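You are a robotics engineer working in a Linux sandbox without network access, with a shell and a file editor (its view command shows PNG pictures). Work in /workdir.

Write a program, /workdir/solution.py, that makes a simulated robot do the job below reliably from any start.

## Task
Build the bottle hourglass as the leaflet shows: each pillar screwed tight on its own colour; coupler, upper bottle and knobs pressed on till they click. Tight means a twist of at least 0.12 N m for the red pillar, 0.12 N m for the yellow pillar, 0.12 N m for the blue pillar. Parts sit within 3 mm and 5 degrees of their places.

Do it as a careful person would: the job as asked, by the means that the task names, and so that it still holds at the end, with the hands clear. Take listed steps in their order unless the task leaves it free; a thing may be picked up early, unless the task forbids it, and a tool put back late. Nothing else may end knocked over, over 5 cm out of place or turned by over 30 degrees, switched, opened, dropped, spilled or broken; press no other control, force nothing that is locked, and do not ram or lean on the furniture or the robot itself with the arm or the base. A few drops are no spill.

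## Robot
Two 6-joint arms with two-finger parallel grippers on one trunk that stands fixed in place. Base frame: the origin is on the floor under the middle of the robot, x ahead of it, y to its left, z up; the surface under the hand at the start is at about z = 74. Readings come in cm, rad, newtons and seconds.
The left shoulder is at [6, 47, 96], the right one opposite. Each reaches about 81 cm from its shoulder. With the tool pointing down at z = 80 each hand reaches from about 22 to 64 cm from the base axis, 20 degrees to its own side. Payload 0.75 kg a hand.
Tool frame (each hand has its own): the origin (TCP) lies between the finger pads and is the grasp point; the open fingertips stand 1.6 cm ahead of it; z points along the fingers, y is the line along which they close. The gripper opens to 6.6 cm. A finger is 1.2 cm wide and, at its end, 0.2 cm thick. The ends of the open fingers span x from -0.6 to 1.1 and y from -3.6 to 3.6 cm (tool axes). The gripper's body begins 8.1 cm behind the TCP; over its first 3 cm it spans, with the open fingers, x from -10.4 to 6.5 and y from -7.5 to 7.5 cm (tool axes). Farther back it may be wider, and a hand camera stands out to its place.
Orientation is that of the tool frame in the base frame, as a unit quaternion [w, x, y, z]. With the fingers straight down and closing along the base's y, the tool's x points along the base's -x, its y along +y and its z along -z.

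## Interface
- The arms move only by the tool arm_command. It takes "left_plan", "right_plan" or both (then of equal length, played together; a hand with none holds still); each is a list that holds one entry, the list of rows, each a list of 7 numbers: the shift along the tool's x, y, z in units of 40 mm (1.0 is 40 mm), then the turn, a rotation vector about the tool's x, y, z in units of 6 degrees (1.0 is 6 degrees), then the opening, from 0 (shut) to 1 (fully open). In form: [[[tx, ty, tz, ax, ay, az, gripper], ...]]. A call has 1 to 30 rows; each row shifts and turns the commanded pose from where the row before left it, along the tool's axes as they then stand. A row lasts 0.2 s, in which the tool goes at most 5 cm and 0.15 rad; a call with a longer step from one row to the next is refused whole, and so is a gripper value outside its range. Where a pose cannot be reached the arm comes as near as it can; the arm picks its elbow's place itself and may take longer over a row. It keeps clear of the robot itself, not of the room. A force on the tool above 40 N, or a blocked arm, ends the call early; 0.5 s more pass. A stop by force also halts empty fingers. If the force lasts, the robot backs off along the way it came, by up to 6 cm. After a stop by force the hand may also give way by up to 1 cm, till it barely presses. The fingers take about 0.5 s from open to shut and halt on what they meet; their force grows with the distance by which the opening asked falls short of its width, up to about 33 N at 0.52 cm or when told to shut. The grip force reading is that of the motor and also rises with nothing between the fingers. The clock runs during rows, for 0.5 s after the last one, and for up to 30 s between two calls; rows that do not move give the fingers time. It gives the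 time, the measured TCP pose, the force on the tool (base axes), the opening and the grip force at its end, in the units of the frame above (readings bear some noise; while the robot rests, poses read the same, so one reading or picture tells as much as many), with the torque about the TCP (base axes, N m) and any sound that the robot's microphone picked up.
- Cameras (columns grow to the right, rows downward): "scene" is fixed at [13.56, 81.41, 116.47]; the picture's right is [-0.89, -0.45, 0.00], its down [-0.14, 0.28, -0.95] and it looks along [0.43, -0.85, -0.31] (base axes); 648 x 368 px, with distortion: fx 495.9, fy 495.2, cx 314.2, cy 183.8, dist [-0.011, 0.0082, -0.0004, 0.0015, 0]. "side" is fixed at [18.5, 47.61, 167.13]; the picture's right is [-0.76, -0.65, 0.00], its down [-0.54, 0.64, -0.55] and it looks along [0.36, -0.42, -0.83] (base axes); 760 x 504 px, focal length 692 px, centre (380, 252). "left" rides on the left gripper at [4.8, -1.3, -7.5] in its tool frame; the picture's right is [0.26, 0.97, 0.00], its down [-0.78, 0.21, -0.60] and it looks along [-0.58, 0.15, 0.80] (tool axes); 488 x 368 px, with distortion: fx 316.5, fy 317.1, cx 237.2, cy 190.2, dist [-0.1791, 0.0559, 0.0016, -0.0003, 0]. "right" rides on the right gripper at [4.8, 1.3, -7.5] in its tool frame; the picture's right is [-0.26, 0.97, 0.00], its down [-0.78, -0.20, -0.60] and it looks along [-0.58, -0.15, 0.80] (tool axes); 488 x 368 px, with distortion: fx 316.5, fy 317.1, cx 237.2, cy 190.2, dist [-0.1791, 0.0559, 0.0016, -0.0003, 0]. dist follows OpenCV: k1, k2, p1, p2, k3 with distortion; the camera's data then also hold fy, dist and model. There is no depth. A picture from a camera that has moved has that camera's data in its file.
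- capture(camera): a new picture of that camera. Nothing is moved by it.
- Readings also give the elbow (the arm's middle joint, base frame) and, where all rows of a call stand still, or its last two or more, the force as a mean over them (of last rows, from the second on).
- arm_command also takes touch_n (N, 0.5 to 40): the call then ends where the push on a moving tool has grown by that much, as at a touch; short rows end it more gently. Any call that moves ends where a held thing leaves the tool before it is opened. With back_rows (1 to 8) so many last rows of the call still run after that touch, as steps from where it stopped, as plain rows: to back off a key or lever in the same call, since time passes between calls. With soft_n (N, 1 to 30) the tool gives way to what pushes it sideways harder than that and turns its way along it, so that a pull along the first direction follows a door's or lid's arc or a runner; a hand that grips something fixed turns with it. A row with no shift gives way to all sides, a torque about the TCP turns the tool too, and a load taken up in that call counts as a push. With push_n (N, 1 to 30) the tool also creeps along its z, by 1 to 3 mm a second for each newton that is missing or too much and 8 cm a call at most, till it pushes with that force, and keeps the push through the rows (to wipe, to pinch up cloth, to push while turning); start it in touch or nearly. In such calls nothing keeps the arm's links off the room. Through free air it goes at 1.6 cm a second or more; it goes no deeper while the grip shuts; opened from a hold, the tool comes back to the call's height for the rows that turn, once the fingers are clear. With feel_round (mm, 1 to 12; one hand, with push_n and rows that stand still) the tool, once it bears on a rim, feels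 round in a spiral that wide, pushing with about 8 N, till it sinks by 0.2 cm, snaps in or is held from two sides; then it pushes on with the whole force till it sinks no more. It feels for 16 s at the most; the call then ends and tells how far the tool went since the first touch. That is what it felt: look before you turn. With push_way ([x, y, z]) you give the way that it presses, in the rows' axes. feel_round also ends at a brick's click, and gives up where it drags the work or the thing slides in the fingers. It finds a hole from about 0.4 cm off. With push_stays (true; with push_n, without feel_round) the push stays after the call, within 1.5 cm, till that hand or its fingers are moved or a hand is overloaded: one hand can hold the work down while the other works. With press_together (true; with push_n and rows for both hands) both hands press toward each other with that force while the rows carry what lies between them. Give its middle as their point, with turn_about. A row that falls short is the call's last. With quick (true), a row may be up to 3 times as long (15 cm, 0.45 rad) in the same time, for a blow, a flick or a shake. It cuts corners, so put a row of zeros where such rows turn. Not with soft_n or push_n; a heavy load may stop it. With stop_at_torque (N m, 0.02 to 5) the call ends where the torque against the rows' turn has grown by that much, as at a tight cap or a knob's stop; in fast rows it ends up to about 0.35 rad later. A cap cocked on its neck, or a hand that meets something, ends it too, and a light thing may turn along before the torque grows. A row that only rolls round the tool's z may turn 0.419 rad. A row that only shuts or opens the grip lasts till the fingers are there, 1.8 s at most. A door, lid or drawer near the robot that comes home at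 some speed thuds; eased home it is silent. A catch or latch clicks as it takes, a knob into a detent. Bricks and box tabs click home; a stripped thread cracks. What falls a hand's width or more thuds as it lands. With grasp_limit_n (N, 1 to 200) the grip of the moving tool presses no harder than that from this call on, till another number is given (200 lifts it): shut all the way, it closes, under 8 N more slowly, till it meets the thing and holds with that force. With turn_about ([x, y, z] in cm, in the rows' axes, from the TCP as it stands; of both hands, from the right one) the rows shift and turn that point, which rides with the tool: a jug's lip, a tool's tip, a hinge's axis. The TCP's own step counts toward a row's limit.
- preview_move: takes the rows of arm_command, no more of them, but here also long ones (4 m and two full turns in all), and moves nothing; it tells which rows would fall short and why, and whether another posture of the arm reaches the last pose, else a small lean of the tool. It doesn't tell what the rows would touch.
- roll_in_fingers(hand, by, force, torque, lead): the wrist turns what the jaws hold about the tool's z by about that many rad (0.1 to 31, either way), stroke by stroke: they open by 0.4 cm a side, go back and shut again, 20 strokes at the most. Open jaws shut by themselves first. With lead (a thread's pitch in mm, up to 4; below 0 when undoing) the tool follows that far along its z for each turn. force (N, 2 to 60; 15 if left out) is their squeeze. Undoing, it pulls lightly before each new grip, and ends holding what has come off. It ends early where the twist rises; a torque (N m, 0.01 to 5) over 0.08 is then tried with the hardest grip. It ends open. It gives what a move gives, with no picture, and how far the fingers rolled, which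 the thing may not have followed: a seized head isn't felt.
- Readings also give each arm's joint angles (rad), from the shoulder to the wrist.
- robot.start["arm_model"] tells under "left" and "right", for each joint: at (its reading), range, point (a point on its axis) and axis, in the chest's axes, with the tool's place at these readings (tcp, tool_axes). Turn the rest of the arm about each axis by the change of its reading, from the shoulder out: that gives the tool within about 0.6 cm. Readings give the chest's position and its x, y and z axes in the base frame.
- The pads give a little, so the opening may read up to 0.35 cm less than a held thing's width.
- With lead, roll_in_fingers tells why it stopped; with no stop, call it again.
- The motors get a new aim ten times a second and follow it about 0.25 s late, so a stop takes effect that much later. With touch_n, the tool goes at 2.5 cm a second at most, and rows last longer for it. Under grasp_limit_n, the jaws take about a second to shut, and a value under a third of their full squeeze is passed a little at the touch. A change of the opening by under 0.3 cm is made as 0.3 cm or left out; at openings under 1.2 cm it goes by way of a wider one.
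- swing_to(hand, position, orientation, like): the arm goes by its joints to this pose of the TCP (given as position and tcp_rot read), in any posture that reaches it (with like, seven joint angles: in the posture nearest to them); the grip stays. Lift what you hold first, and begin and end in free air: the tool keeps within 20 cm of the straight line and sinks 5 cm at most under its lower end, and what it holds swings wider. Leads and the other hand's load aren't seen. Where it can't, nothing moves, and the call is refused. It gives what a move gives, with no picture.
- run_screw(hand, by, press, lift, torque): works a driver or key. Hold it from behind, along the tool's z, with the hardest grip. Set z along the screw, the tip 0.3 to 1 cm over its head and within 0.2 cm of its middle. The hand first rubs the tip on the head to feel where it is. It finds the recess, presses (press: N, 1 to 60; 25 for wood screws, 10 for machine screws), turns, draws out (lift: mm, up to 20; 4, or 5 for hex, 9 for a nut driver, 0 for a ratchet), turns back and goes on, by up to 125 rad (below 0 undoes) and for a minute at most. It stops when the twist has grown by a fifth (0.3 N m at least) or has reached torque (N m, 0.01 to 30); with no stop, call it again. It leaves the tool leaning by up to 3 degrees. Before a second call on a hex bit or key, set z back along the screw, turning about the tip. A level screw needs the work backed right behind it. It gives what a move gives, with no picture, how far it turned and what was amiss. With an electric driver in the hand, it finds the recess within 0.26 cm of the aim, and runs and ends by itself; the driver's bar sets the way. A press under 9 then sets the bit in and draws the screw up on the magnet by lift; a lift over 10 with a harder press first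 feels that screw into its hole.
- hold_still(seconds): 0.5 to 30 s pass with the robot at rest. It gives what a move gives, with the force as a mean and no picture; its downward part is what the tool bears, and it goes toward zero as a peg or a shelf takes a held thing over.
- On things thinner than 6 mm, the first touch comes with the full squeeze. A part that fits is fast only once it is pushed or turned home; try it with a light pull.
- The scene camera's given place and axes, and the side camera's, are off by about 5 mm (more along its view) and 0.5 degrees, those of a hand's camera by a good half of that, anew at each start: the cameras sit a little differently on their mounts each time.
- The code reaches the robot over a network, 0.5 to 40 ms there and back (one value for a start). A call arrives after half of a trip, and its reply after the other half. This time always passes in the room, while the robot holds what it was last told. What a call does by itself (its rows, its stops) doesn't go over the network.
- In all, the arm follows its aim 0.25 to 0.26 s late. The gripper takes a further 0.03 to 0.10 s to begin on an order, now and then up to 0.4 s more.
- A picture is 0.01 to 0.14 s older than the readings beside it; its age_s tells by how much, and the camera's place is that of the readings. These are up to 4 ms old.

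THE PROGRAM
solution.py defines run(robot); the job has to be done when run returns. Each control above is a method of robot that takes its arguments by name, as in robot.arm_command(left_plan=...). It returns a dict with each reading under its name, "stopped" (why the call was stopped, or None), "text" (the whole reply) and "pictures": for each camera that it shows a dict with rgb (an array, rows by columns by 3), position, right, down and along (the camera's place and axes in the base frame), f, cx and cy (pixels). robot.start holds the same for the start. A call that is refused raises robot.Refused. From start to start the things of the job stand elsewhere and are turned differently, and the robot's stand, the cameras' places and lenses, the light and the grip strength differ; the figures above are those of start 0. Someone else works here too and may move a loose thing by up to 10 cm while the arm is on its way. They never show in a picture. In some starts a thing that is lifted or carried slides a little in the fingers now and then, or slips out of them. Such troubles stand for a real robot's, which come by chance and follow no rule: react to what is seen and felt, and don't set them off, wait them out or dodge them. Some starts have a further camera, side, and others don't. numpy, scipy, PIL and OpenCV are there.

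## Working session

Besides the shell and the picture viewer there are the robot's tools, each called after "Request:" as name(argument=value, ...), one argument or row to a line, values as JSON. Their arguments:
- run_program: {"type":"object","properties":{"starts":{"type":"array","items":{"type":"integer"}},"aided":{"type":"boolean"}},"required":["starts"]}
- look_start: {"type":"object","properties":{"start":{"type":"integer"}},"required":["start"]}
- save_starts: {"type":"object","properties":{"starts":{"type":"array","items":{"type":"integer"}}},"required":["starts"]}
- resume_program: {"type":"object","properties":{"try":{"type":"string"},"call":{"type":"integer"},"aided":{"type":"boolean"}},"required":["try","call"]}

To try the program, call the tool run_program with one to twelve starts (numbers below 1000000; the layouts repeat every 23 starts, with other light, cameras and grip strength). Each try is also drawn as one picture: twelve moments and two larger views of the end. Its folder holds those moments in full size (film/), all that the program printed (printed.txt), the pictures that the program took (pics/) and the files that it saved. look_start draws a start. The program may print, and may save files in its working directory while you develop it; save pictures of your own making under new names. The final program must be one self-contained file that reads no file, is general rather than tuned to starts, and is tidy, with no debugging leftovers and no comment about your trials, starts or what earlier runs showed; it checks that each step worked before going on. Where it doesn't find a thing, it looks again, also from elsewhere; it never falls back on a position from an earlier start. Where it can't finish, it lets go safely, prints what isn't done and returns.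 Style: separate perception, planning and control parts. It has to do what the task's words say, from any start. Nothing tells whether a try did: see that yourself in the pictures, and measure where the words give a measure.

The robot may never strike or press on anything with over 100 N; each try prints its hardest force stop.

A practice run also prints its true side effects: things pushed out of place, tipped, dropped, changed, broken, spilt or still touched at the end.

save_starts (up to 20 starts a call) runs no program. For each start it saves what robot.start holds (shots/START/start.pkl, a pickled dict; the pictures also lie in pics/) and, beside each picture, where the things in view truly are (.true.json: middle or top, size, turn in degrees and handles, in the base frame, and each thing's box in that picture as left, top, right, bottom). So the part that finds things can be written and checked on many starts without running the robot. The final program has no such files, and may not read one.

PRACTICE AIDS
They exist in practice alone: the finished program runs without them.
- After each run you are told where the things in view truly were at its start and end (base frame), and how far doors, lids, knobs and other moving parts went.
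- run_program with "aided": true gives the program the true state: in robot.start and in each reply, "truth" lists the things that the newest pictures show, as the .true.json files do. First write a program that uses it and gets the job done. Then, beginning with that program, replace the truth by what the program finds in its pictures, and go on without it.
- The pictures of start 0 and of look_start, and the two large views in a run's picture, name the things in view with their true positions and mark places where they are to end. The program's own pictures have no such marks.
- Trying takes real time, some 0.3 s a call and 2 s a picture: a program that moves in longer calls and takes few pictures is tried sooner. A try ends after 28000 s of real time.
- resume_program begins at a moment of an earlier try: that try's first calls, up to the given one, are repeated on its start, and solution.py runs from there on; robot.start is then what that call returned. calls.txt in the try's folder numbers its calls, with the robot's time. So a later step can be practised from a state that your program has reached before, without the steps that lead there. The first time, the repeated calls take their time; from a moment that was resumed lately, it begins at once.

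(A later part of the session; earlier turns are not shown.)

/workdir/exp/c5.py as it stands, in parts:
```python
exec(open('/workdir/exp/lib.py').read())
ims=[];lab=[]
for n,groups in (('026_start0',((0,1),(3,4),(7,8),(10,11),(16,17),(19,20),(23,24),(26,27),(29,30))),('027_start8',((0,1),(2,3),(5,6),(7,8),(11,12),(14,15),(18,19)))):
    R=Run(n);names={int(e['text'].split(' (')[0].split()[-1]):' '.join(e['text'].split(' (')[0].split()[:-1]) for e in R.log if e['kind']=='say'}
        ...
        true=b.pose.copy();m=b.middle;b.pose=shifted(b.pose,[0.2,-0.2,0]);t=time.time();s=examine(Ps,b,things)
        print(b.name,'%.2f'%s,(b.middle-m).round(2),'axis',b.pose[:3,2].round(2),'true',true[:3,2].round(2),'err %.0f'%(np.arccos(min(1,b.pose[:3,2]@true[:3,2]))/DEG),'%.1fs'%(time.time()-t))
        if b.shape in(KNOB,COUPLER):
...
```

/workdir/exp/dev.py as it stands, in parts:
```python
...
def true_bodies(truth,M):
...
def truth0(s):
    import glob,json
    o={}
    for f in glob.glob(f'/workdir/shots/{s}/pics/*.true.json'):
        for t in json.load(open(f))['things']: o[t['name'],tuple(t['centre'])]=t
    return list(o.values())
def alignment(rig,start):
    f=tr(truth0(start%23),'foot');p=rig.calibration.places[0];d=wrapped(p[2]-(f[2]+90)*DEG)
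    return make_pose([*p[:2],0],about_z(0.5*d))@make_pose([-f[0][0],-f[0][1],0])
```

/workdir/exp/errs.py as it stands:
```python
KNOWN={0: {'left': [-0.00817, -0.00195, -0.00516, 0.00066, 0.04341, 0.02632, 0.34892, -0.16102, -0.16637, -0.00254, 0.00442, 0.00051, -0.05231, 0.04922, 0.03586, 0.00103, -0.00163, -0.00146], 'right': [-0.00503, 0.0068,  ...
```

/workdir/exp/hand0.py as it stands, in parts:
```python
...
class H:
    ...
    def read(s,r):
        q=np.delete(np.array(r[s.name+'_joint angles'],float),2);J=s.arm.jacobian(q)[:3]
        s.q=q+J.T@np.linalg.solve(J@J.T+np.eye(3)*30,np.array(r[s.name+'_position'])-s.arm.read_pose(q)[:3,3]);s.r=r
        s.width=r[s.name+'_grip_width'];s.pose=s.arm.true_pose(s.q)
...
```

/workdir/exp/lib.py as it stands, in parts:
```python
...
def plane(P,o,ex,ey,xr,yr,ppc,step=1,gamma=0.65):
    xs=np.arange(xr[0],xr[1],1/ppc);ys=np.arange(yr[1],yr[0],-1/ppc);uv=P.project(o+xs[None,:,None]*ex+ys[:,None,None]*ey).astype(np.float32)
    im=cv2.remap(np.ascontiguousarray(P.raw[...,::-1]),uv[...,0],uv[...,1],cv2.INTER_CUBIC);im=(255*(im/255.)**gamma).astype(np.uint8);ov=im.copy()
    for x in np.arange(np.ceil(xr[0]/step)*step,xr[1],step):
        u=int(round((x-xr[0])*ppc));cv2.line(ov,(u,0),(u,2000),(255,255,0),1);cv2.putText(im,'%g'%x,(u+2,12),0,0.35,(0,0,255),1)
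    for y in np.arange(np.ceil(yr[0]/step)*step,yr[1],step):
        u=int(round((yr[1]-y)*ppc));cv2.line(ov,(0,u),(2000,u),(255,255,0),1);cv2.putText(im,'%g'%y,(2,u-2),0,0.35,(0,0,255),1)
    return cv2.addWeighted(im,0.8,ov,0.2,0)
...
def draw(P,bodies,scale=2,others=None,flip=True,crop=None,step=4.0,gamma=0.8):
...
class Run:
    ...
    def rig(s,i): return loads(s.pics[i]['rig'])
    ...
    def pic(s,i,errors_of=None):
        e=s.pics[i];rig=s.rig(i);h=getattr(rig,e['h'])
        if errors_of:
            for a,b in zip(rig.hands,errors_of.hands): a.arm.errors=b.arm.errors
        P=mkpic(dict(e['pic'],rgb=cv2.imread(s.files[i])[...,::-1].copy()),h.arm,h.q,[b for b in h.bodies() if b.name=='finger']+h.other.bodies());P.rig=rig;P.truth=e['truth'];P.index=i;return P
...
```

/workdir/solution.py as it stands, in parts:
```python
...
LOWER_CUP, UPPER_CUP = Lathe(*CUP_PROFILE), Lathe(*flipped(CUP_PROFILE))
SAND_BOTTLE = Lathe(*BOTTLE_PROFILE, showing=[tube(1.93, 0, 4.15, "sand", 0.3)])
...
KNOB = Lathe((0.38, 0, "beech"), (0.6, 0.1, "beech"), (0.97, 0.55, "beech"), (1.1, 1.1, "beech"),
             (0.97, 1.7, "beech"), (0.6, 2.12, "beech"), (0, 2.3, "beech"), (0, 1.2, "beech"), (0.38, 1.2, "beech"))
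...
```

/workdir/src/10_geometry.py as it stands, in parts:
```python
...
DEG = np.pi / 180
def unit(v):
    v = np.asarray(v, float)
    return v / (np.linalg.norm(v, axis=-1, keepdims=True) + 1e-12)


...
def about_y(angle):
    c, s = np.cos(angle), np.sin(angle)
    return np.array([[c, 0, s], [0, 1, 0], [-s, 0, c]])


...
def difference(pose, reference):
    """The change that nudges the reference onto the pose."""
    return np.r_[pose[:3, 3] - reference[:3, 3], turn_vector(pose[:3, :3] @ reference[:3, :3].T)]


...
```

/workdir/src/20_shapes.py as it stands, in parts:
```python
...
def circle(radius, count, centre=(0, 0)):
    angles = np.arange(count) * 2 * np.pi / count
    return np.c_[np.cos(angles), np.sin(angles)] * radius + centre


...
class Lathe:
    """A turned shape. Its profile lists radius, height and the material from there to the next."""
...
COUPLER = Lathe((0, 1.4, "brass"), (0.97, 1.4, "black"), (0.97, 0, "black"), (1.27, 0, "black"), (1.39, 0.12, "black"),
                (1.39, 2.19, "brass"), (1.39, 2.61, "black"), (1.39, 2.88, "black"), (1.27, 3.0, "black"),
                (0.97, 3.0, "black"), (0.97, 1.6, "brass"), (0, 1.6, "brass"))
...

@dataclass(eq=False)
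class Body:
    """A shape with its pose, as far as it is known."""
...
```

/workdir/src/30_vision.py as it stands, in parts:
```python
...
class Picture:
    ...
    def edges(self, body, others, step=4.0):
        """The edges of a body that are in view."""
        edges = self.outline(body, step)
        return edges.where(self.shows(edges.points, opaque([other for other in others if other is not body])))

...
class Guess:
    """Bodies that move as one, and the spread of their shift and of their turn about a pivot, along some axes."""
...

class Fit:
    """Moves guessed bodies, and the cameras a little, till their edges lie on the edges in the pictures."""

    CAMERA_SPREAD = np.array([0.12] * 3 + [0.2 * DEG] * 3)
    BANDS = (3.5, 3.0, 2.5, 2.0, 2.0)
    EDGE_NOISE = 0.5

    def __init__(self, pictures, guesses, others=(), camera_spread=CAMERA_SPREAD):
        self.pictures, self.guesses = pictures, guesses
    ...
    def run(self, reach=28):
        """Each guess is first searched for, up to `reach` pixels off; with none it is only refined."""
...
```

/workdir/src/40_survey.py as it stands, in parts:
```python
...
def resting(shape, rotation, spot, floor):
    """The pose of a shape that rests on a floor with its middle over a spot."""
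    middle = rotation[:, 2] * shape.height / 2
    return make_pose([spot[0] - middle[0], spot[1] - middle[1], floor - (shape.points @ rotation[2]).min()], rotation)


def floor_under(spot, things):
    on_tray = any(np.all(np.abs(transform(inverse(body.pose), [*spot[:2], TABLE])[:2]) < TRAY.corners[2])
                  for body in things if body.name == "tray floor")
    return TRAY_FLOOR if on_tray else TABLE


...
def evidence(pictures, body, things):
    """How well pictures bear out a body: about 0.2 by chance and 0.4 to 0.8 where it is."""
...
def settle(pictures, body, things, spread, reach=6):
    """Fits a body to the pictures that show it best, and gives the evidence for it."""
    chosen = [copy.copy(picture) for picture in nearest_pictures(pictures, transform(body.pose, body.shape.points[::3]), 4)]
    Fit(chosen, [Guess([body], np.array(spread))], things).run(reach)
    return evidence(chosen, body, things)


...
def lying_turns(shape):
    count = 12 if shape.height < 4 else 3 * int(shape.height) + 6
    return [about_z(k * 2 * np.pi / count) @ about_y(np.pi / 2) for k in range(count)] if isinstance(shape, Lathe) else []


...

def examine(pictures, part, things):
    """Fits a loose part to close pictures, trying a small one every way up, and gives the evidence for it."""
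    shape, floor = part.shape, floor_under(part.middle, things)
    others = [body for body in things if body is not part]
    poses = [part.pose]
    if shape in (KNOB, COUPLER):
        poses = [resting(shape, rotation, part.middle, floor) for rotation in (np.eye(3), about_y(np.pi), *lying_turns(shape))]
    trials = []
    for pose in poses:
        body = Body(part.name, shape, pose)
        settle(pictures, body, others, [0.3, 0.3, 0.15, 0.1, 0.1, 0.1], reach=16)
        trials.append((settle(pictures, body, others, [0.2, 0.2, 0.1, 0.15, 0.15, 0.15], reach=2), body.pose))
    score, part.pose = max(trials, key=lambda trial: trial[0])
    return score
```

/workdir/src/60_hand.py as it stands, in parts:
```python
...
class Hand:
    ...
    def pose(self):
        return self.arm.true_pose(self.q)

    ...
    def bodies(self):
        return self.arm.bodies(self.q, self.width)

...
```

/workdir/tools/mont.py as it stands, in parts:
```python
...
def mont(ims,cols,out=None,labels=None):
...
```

View /workdir/v/a.png

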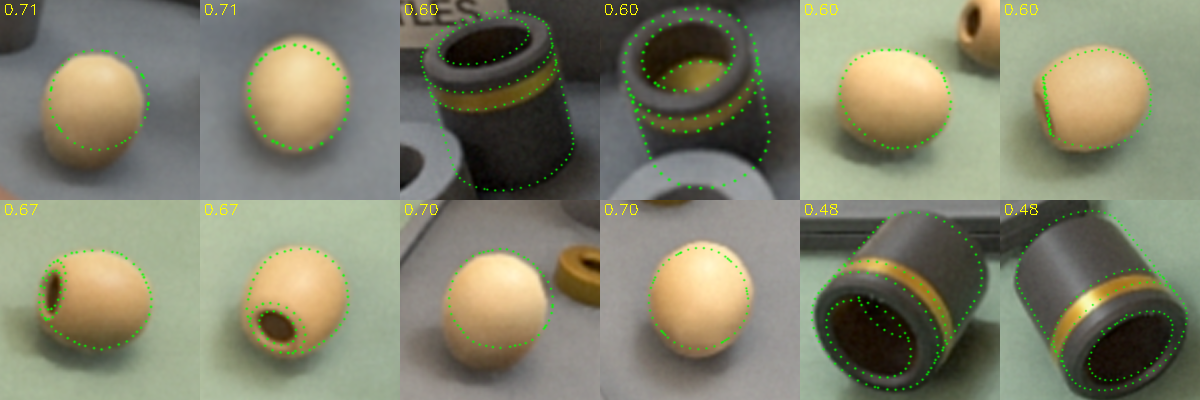

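```bash
cd /workdir; sed -i 's/R=about_z(t\[.yaw.\]\*DEG)@about_y(t\[.tilt.\]\*DEG)/R=about_z((t["yaw"]-90*(3<t["tilt"]<177))*DEG)@about_y(t["tilt"]*DEG)/' exp/dev.py; cat > exp/c6.py <<'E'
exec(open('/workdir/exp/lib.py').read())
ims=[];lab=[]
for n,g in (('026_start0',(6,7,8)),('027_start8',(4,5,6)),('027_start8',(2,3)),('027_start8',(0,1))):
    R=Run(n);Ps=[R.pic(i) for i in g];rig=Ps[0].rig
    b=max([b for b in true_bodies(truth0(R.start),alignment(rig,R.start)) if b.shape is KNOB],key=lambda b:sum(unit(b.middle-P.camera[:3,3])@P.camera[:3,2]/np.linalg.norm(b.middle-P.camera[:3,3])**0.1 for P in Ps))
    for k in range(2): Fit(Ps,[Guess([b],np.array([.3,.3,.2,.01,.01,.01]))],[]).run(12)
    print(evidence(Ps,b,[]),b.pose[:3,2],b.middle)
    for P in Ps:
        ax=b.pose[:3,2];v=unit(b.middle-P.camera[:3,3]);ex=unit(np.cross(v,ax));ey=np.cross(ex,v)
        im=plane(P,b.middle,ex,ey,(-1.5,1.5),(-1.5,1.5),110,0.5,0.8)
        for p in P.edges(b,[],3).points:
            r=p-P.camera[:3,3];x=P.camera[:3,3]+r*((b.middle-P.camera[:3,3])@v)/(r@v)-b.middle;cv2.circle(im,(int((x@ex+1.5)*110),int((1.5-x@ey)*110)),2,(0,0,255),-1)
        ims.append(im);lab.append('%.0f'%(np.arcsin(-v@ax)/DEG))
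mont(ims,5,'v/a.png',lab)
E
python exp/c6.py
```

```text
0.6634876 [ 0. -0.  1.] [59.83 21.82 75.83]
0.6912817 [ 0. -0.  1.] [54.52 29.54 76.08]
0.6654339 [ 0.68 -0.72 -0.16] [66.47 38.71 75.21]
0.5914508 [-0.5   0.85  0.16] [60.44 39.5  75.37]
```

View /workdir/v/a.png

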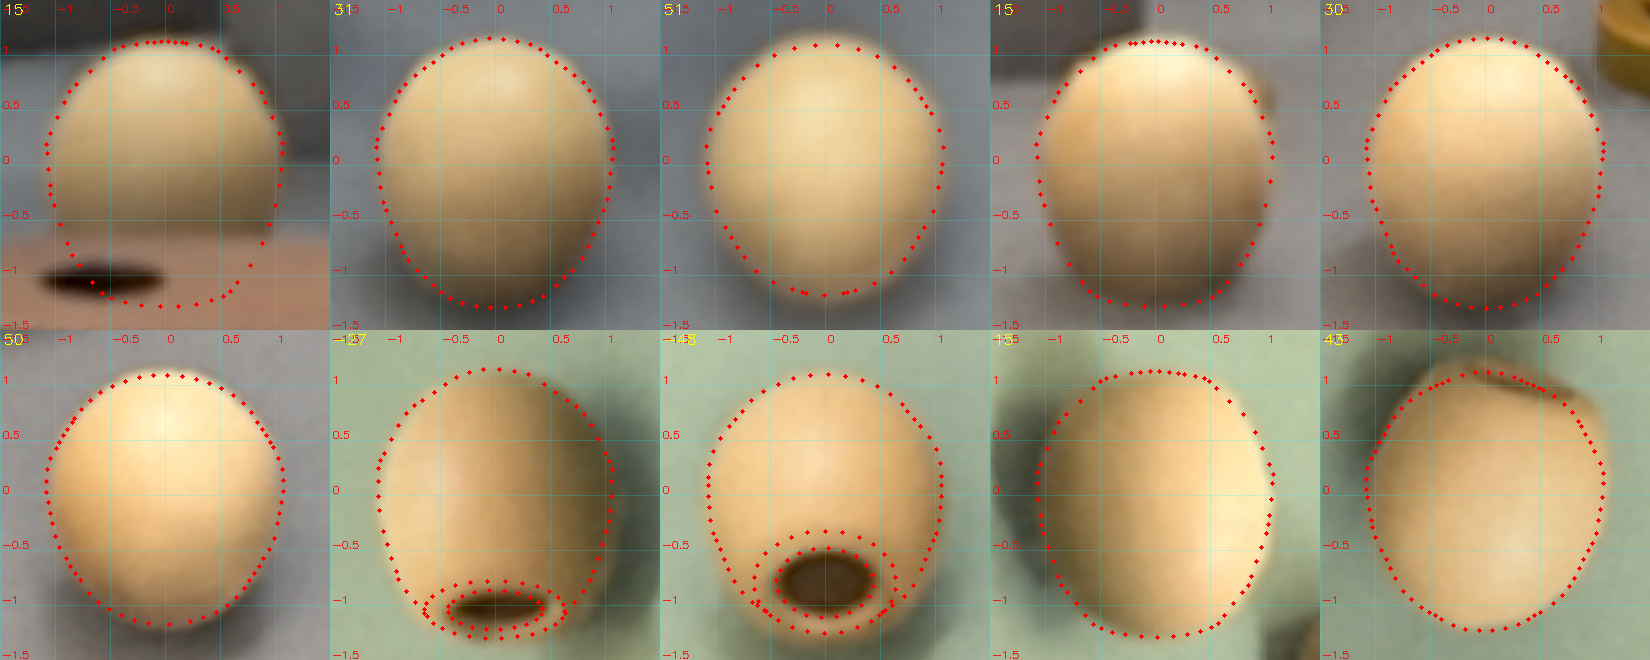

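```bash
cd /workdir; cat > exp/c6.py <<'E'
exec(open('/workdir/exp/lib.py').read())
D=[]
for n,g in (('026_start0',(6,7,8)),('027_start8',(4,5,6)),('027_start8',(2,3))):
    R=Run(n);Ps=[R.pic(i) for i in g];rig=Ps[0].rig;B=true_bodies(truth0(R.start),alignment(rig,R.start))
    b=max([b for b in B if b.shape is KNOB],key=lambda b:sum(unit(b.middle-P.camera[:3,3])@P.camera[:3,2]/np.linalg.norm(b.middle-P.camera[:3,3])**0.1 for P in Ps))
    for k in range(2): Fit(Ps,[Guess([b],np.array([.3,.3,.2,.03,.03,.03]))],[]).run(12)
    D.append((Ps,b.pose,[x for x in B if x is not b]))
def knob(a,zc,b,rb,rh=0.42):
    P=[(a*np.cos(t*DEG),zc+b*np.sin(t*DEG),'beech') for t in (-45,-22.5,0,22.5,45,67.5)]
    return Lathe((0,1.2,'hole'),(rh,1.2,'hole'),(rh,0,'beech'),(rb,0,'beech'),*[p for p in P if p[1]>0.05],(0,zc+b,'beech'))
def score(sh):
    o=[]
    for Ps,pose,B in D:
        g=Guess([Body('k',sh,pose)],np.array([.1,.1,.1,.03,.03,.03]))
        for k in range(2): Fit([copy.copy(P) for P in Ps],[g],B).run(0)
        o.append(g.support.mean())
    return np.mean(o)
print('old',score(KNOB))
x=np.array([1.1,1.1,1.25,0.63]);best=score(knob(*x))
for st in (0.06,0.03):
  for it in range(2):
    for i in range(4):
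        for d in(st,-st):
            y=x.copy();y[i]+=d*(0.5 if i==0 else 1);s=score(knob(*y))
            if s>best: best,x=s,y
  print(x,best)
print(knob(*x).profile)
E
python exp/c6.py
```

```text
old 0.8444593376955106
[1.1  1.04 1.31 0.63] 0.9156457946175475
[1.09 1.01 1.31 0.63] 0.9257988741575618
[[0.   1.2 ]
 [0.42 1.2 ]
 [0.42 0.  ]
 [0.63 0.  ]
 [0.77 0.08]
 [1.   0.51]
 [1.09 1.01]
 [1.   1.51]
 [0.77 1.94]
 [0.42 2.22]
 [0.   2.32]]
```

```bash
cd /workdir; python - <<'E'
p='src/20_shapes.py';s=open(p).read()
a=s.index('KNOB = ');b=s.index('@dataclass(eq=False)')
s=s[:a]+'''KNOB = Lathe((0, 1.2, "hole"), (0.42, 1.2, "hole"), (0.42, 0, "beech"), (0.63, 0, "beech"), (0.77, 0.08, "beech"),
             (1.01, 0.5, "beech"), (1.09, 1.0, "beech"), (1.01, 1.5, "beech"), (0.77, 1.93, "beech"),
             (0.42, 2.21, "beech"), (0, 2.31, "beech"))


'''+s[b:]
open(p,'w').write(s)
p='src/40_survey.py';s=open(p).read()
a=s.index('def examine')
s=s[:a]+'''def examine(pictures, part, things):
    """Fits a loose part to close pictures, trying a small one every way up; gives the share of its edges found."""
    shape, floor = part.shape, floor_under(part.middle, things)
    others = [body for body in things if body is not part]
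    settle(pictures, part, others, [0.4, 0.4, 0.15, 0.05, 0.05, 0.05], reach=20)
    poses = [part.pose]
    if shape in (KNOB, COUPLER):
        turns = [np.eye(3), about_y(np.pi), *lying_turns(shape)]
        poses += [resting(shape, rotation, part.middle, floor) for rotation in turns]
    trials = []
    for pose in poses:
        guess = Guess([Body(part.name, shape, pose)], np.array([0.2, 0.2, 0.15, 0.15, 0.15, 0.15]))
        for reach in (8, 1):
            Fit([copy.copy(picture) for picture in pictures], [guess], others).run(reach)
        trials.append((share_found(guess), guess.bodies[0].pose))
    score, part.pose = max(trials, key=lambda trial: trial[0])
    examine.trials = trials
    return score
'''
open(p,'w').write(s)
p='src/30_vision.py';s=open(p).read()
s=s.replace('''class Fit:''','''def share_found(guess):
    """The share of a fitted guess's edges that lie on edges in the pictures; few edges count for less."""
    return guess.support.sum() / (len(guess.support) + 4)


class Fit:''')
open(p,'w').write(s)
p='exp/c5.py';s=open(p).read()
s=s.replace("'%.1fs'%(time.time()-t))","'%.1fs'%(time.time()-t),sorted([(round(100*a),round(np.arccos(min(1,p[:3,2]@b.pose[:3,2]))/DEG)) for a,p in examine.trials])[::-1][:7])")
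open(p,'w').write(s)
E
python exp/c5.py
```

```text
brass collar 0.82 [-0.12  0.29 -0.11] axis [-0.05  0.01  1.  ] true [0. 0. 1.] err 3 0.2s [(82, 0)]
three-armed yoke 0.91 [-0.52  0.27 -0.37] axis [-0.   -0.01  1.  ] true [0. 0. 1.] err 0 0.3s [(91, 0)]
ball knob 0.89 [-0.28  0.28 -0.1 ] axis [ 0.11 -0.04  0.99] true [0. 0. 1.] err 7 1.9s [(89, 1), (89, 0), (78, 83), (77, 86), (76, 74), (71, 178), (69, 91)]
blue pillar 0.73 [-0.03  0.35  0.03] axis [-0. -0.  1.] true [0. 0. 1.] err 0 0.4s [(73, 0)]
cork cup 0.63 [ 0.59  0.05 -0.49] axis [-0.    0.04  1.  ] true [0. 0. 1.] err 2 0.3s [(63, 0)]
cork cup 0.32 [ 0.62  0.02 -0.18] axis [-0.01  0.01  1.  ] true [-0.  0.  1.] err 1 0.3s [(32, 0)]
sand-filled mini bottle 0.63 [ 0.32  0.17 -0.24] axis [-0.   -0.01  1.  ] true [0. 0. 1.] err 1 0.4s [(63, 0)]
neck coupler 0.71 [ 0.18 -0.05 -0.09] axis [-0.02 -0.01  1.  ] true [0. 0. 1.] err 1 2.3s [(71, 0), (70, 0), (52, 178), (42, 88), (40, 84), (39, 94), (38, 95)]
empty mini bottle 0.77 [ 0.21  0.09 -0.1 ] axis [0.   0.01 1.  ] true [0. 0. 1.] err 1 0.4s [(77, 0)]
ball knob 0.78 [ 0.09 -0.03 -0.01] axis [-0.03 -0.95  0.33] true [-0.85 -0.5   0.16] err 57 1.8s [(78, 0), (76, 121), (75, 133), (71, 44), (70, 152), (70, 56), (70, 55)]
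ball knob 0.87 [-0.13  0.02  0.13] axis [ 0.67 -0.73 -0.14] true [ 0.72  0.68 -0.16] err 89 1.9s [(87, 0), (86, 0), (82, 175), (81, 178), (81, 177), (68, 96), (67, 132)]
ball knob 0.91 [-0.26  0.15  0.19] axis [ 0.07 -0.06  1.  ] true [0. 0. 1.] err 6 2.0s [(91, 0), (89, 3), (78, 100), (78, 81), (77, 102), (75, 85), (72, 114)]
cork cup 0.66 [ 0.21 -0.29 -0.27] axis [0.01 0.02 1.  ] true [0. 0. 1.] err 2 0.4s [(66, 0)]
sand-filled mini bottle 0.73 [ 0.13 -0.17 -0.07] axis [-0.01  0.01  1.  ] true [0. 0. 1.] err 1 0.5s [(73, 0)]
neck coupler 0.65 [ 0.36 -0.24 -0.2 ] axis [-1.    0.06 -0.02] true [-0.07 -1.    0.  ] err 89 2.9s [(65, 0), (49, 179), (38, 17), (36, 79), (35, 100), (33, 165), (30, 165)]
empty mini bottle 0.73 [ 0.07 -0.12 -0.08] axis [0. 0. 1.] true [0. 0. 1.] err 0 0.5s [(73, 0)]
```

View /workdir/v/a.png

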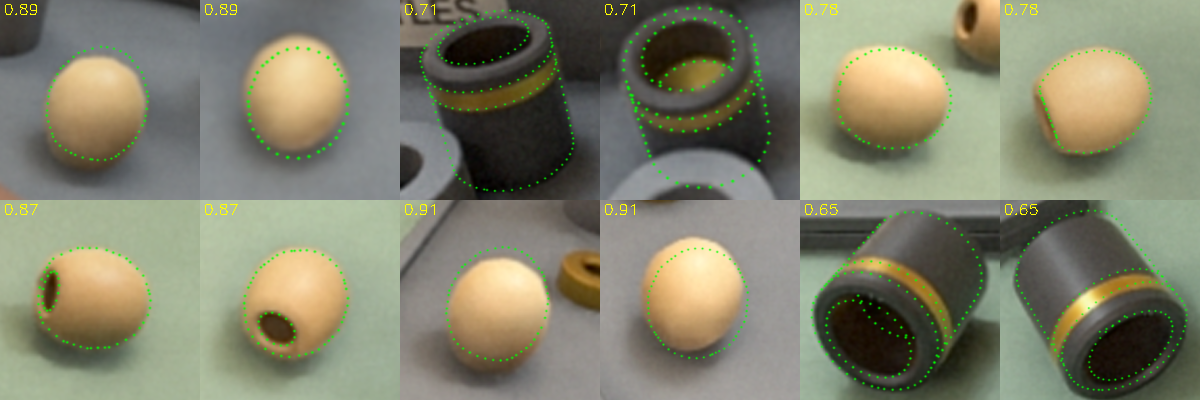

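```bash
cd /workdir; python - <<'E'
p='src/40_survey.py';s=open(p).read()
s=s.replace('''        trials.append((share_found(guess), guess.bodies[0].pose))
    score, part.pose = max(trials, key=lambda trial: trial[0])
    examine.trials = trials
    return score
''','''        trials.append(guess)
    best = max(trials, key=lambda guess: np.sum(guess.support - 0.55))
    part.pose = best.bodies[0].pose
    return share_found(best)
''')
open(p,'w').write(s)
E
cat > exp/c7.py <<'E'
exec(open('/workdir/exp/lib.py').read())
ims=[];lab=[]
R=Run('026_start0')
for g,sh in (((19,20),UPPER_CUP),((16,17),LOWER_CUP),((23,24),SAND_BOTTLE)):
    Ps=[R.pic(i) for i in g];rig=Ps[0].rig;b=[b for b in rig.things if b.shape is sh][0];c0=[P.camera for P in Ps]
    for k in range(2):
        gs=Guess([b],np.array([.4,.4,.15,.05,.05,.05]));Fit(Ps,[gs],[]).run(20);print(share_found(gs),[difference(P.camera,c).round(3) for P,c in zip(Ps,c0)])
    for P in Ps: ims.append(draw(P,[b],4,[],crop=(b.middle,max(3.5,sh.height*.6),380)))
mont(ims,4,'v/a.png')
E
python exp/c7.py
```

```text
0.7962329034202623 [array([-0.03,  0.17,  0.01, -0.  ,  0.  ,  0.  ]), array([-0.01, -0.16, -0.  ,  0.  , -0.  , -0.  ])]
0.7939606829708058 [array([-0.02,  0.19,  0.03, -0.01,  0.  ,  0.  ]), array([-0.01, -0.18, -0.01,  0.01, -0.  , -0.  ])]
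0.6610846179194474 [array([ 0.02,  0.06,  0.13, -0.  , -0.  ,  0.  ]), array([-0.04, -0.06, -0.05,  0.  ,  0.  , -0.  ])]
0.6421293624460895 [array([ 0.02,  0.06,  0.12, -0.  , -0.  ,  0.  ]), array([-0.05, -0.06, -0.02,  0.  ,  0.  , -0.  ])]
0.7795910028531516 [array([-0.01,  0.05,  0.02, -0.  , -0.  ,  0.  ]), array([ 0.  , -0.07,  0.01,  0.  ,  0.  , -0.  ])]
0.7858492572726855 [array([-0.01,  0.08,  0.04, -0.  , -0.  ,  0.  ]), array([ 0.01, -0.09, -0.01,  0.01,  0.  , -0.  ])]
```

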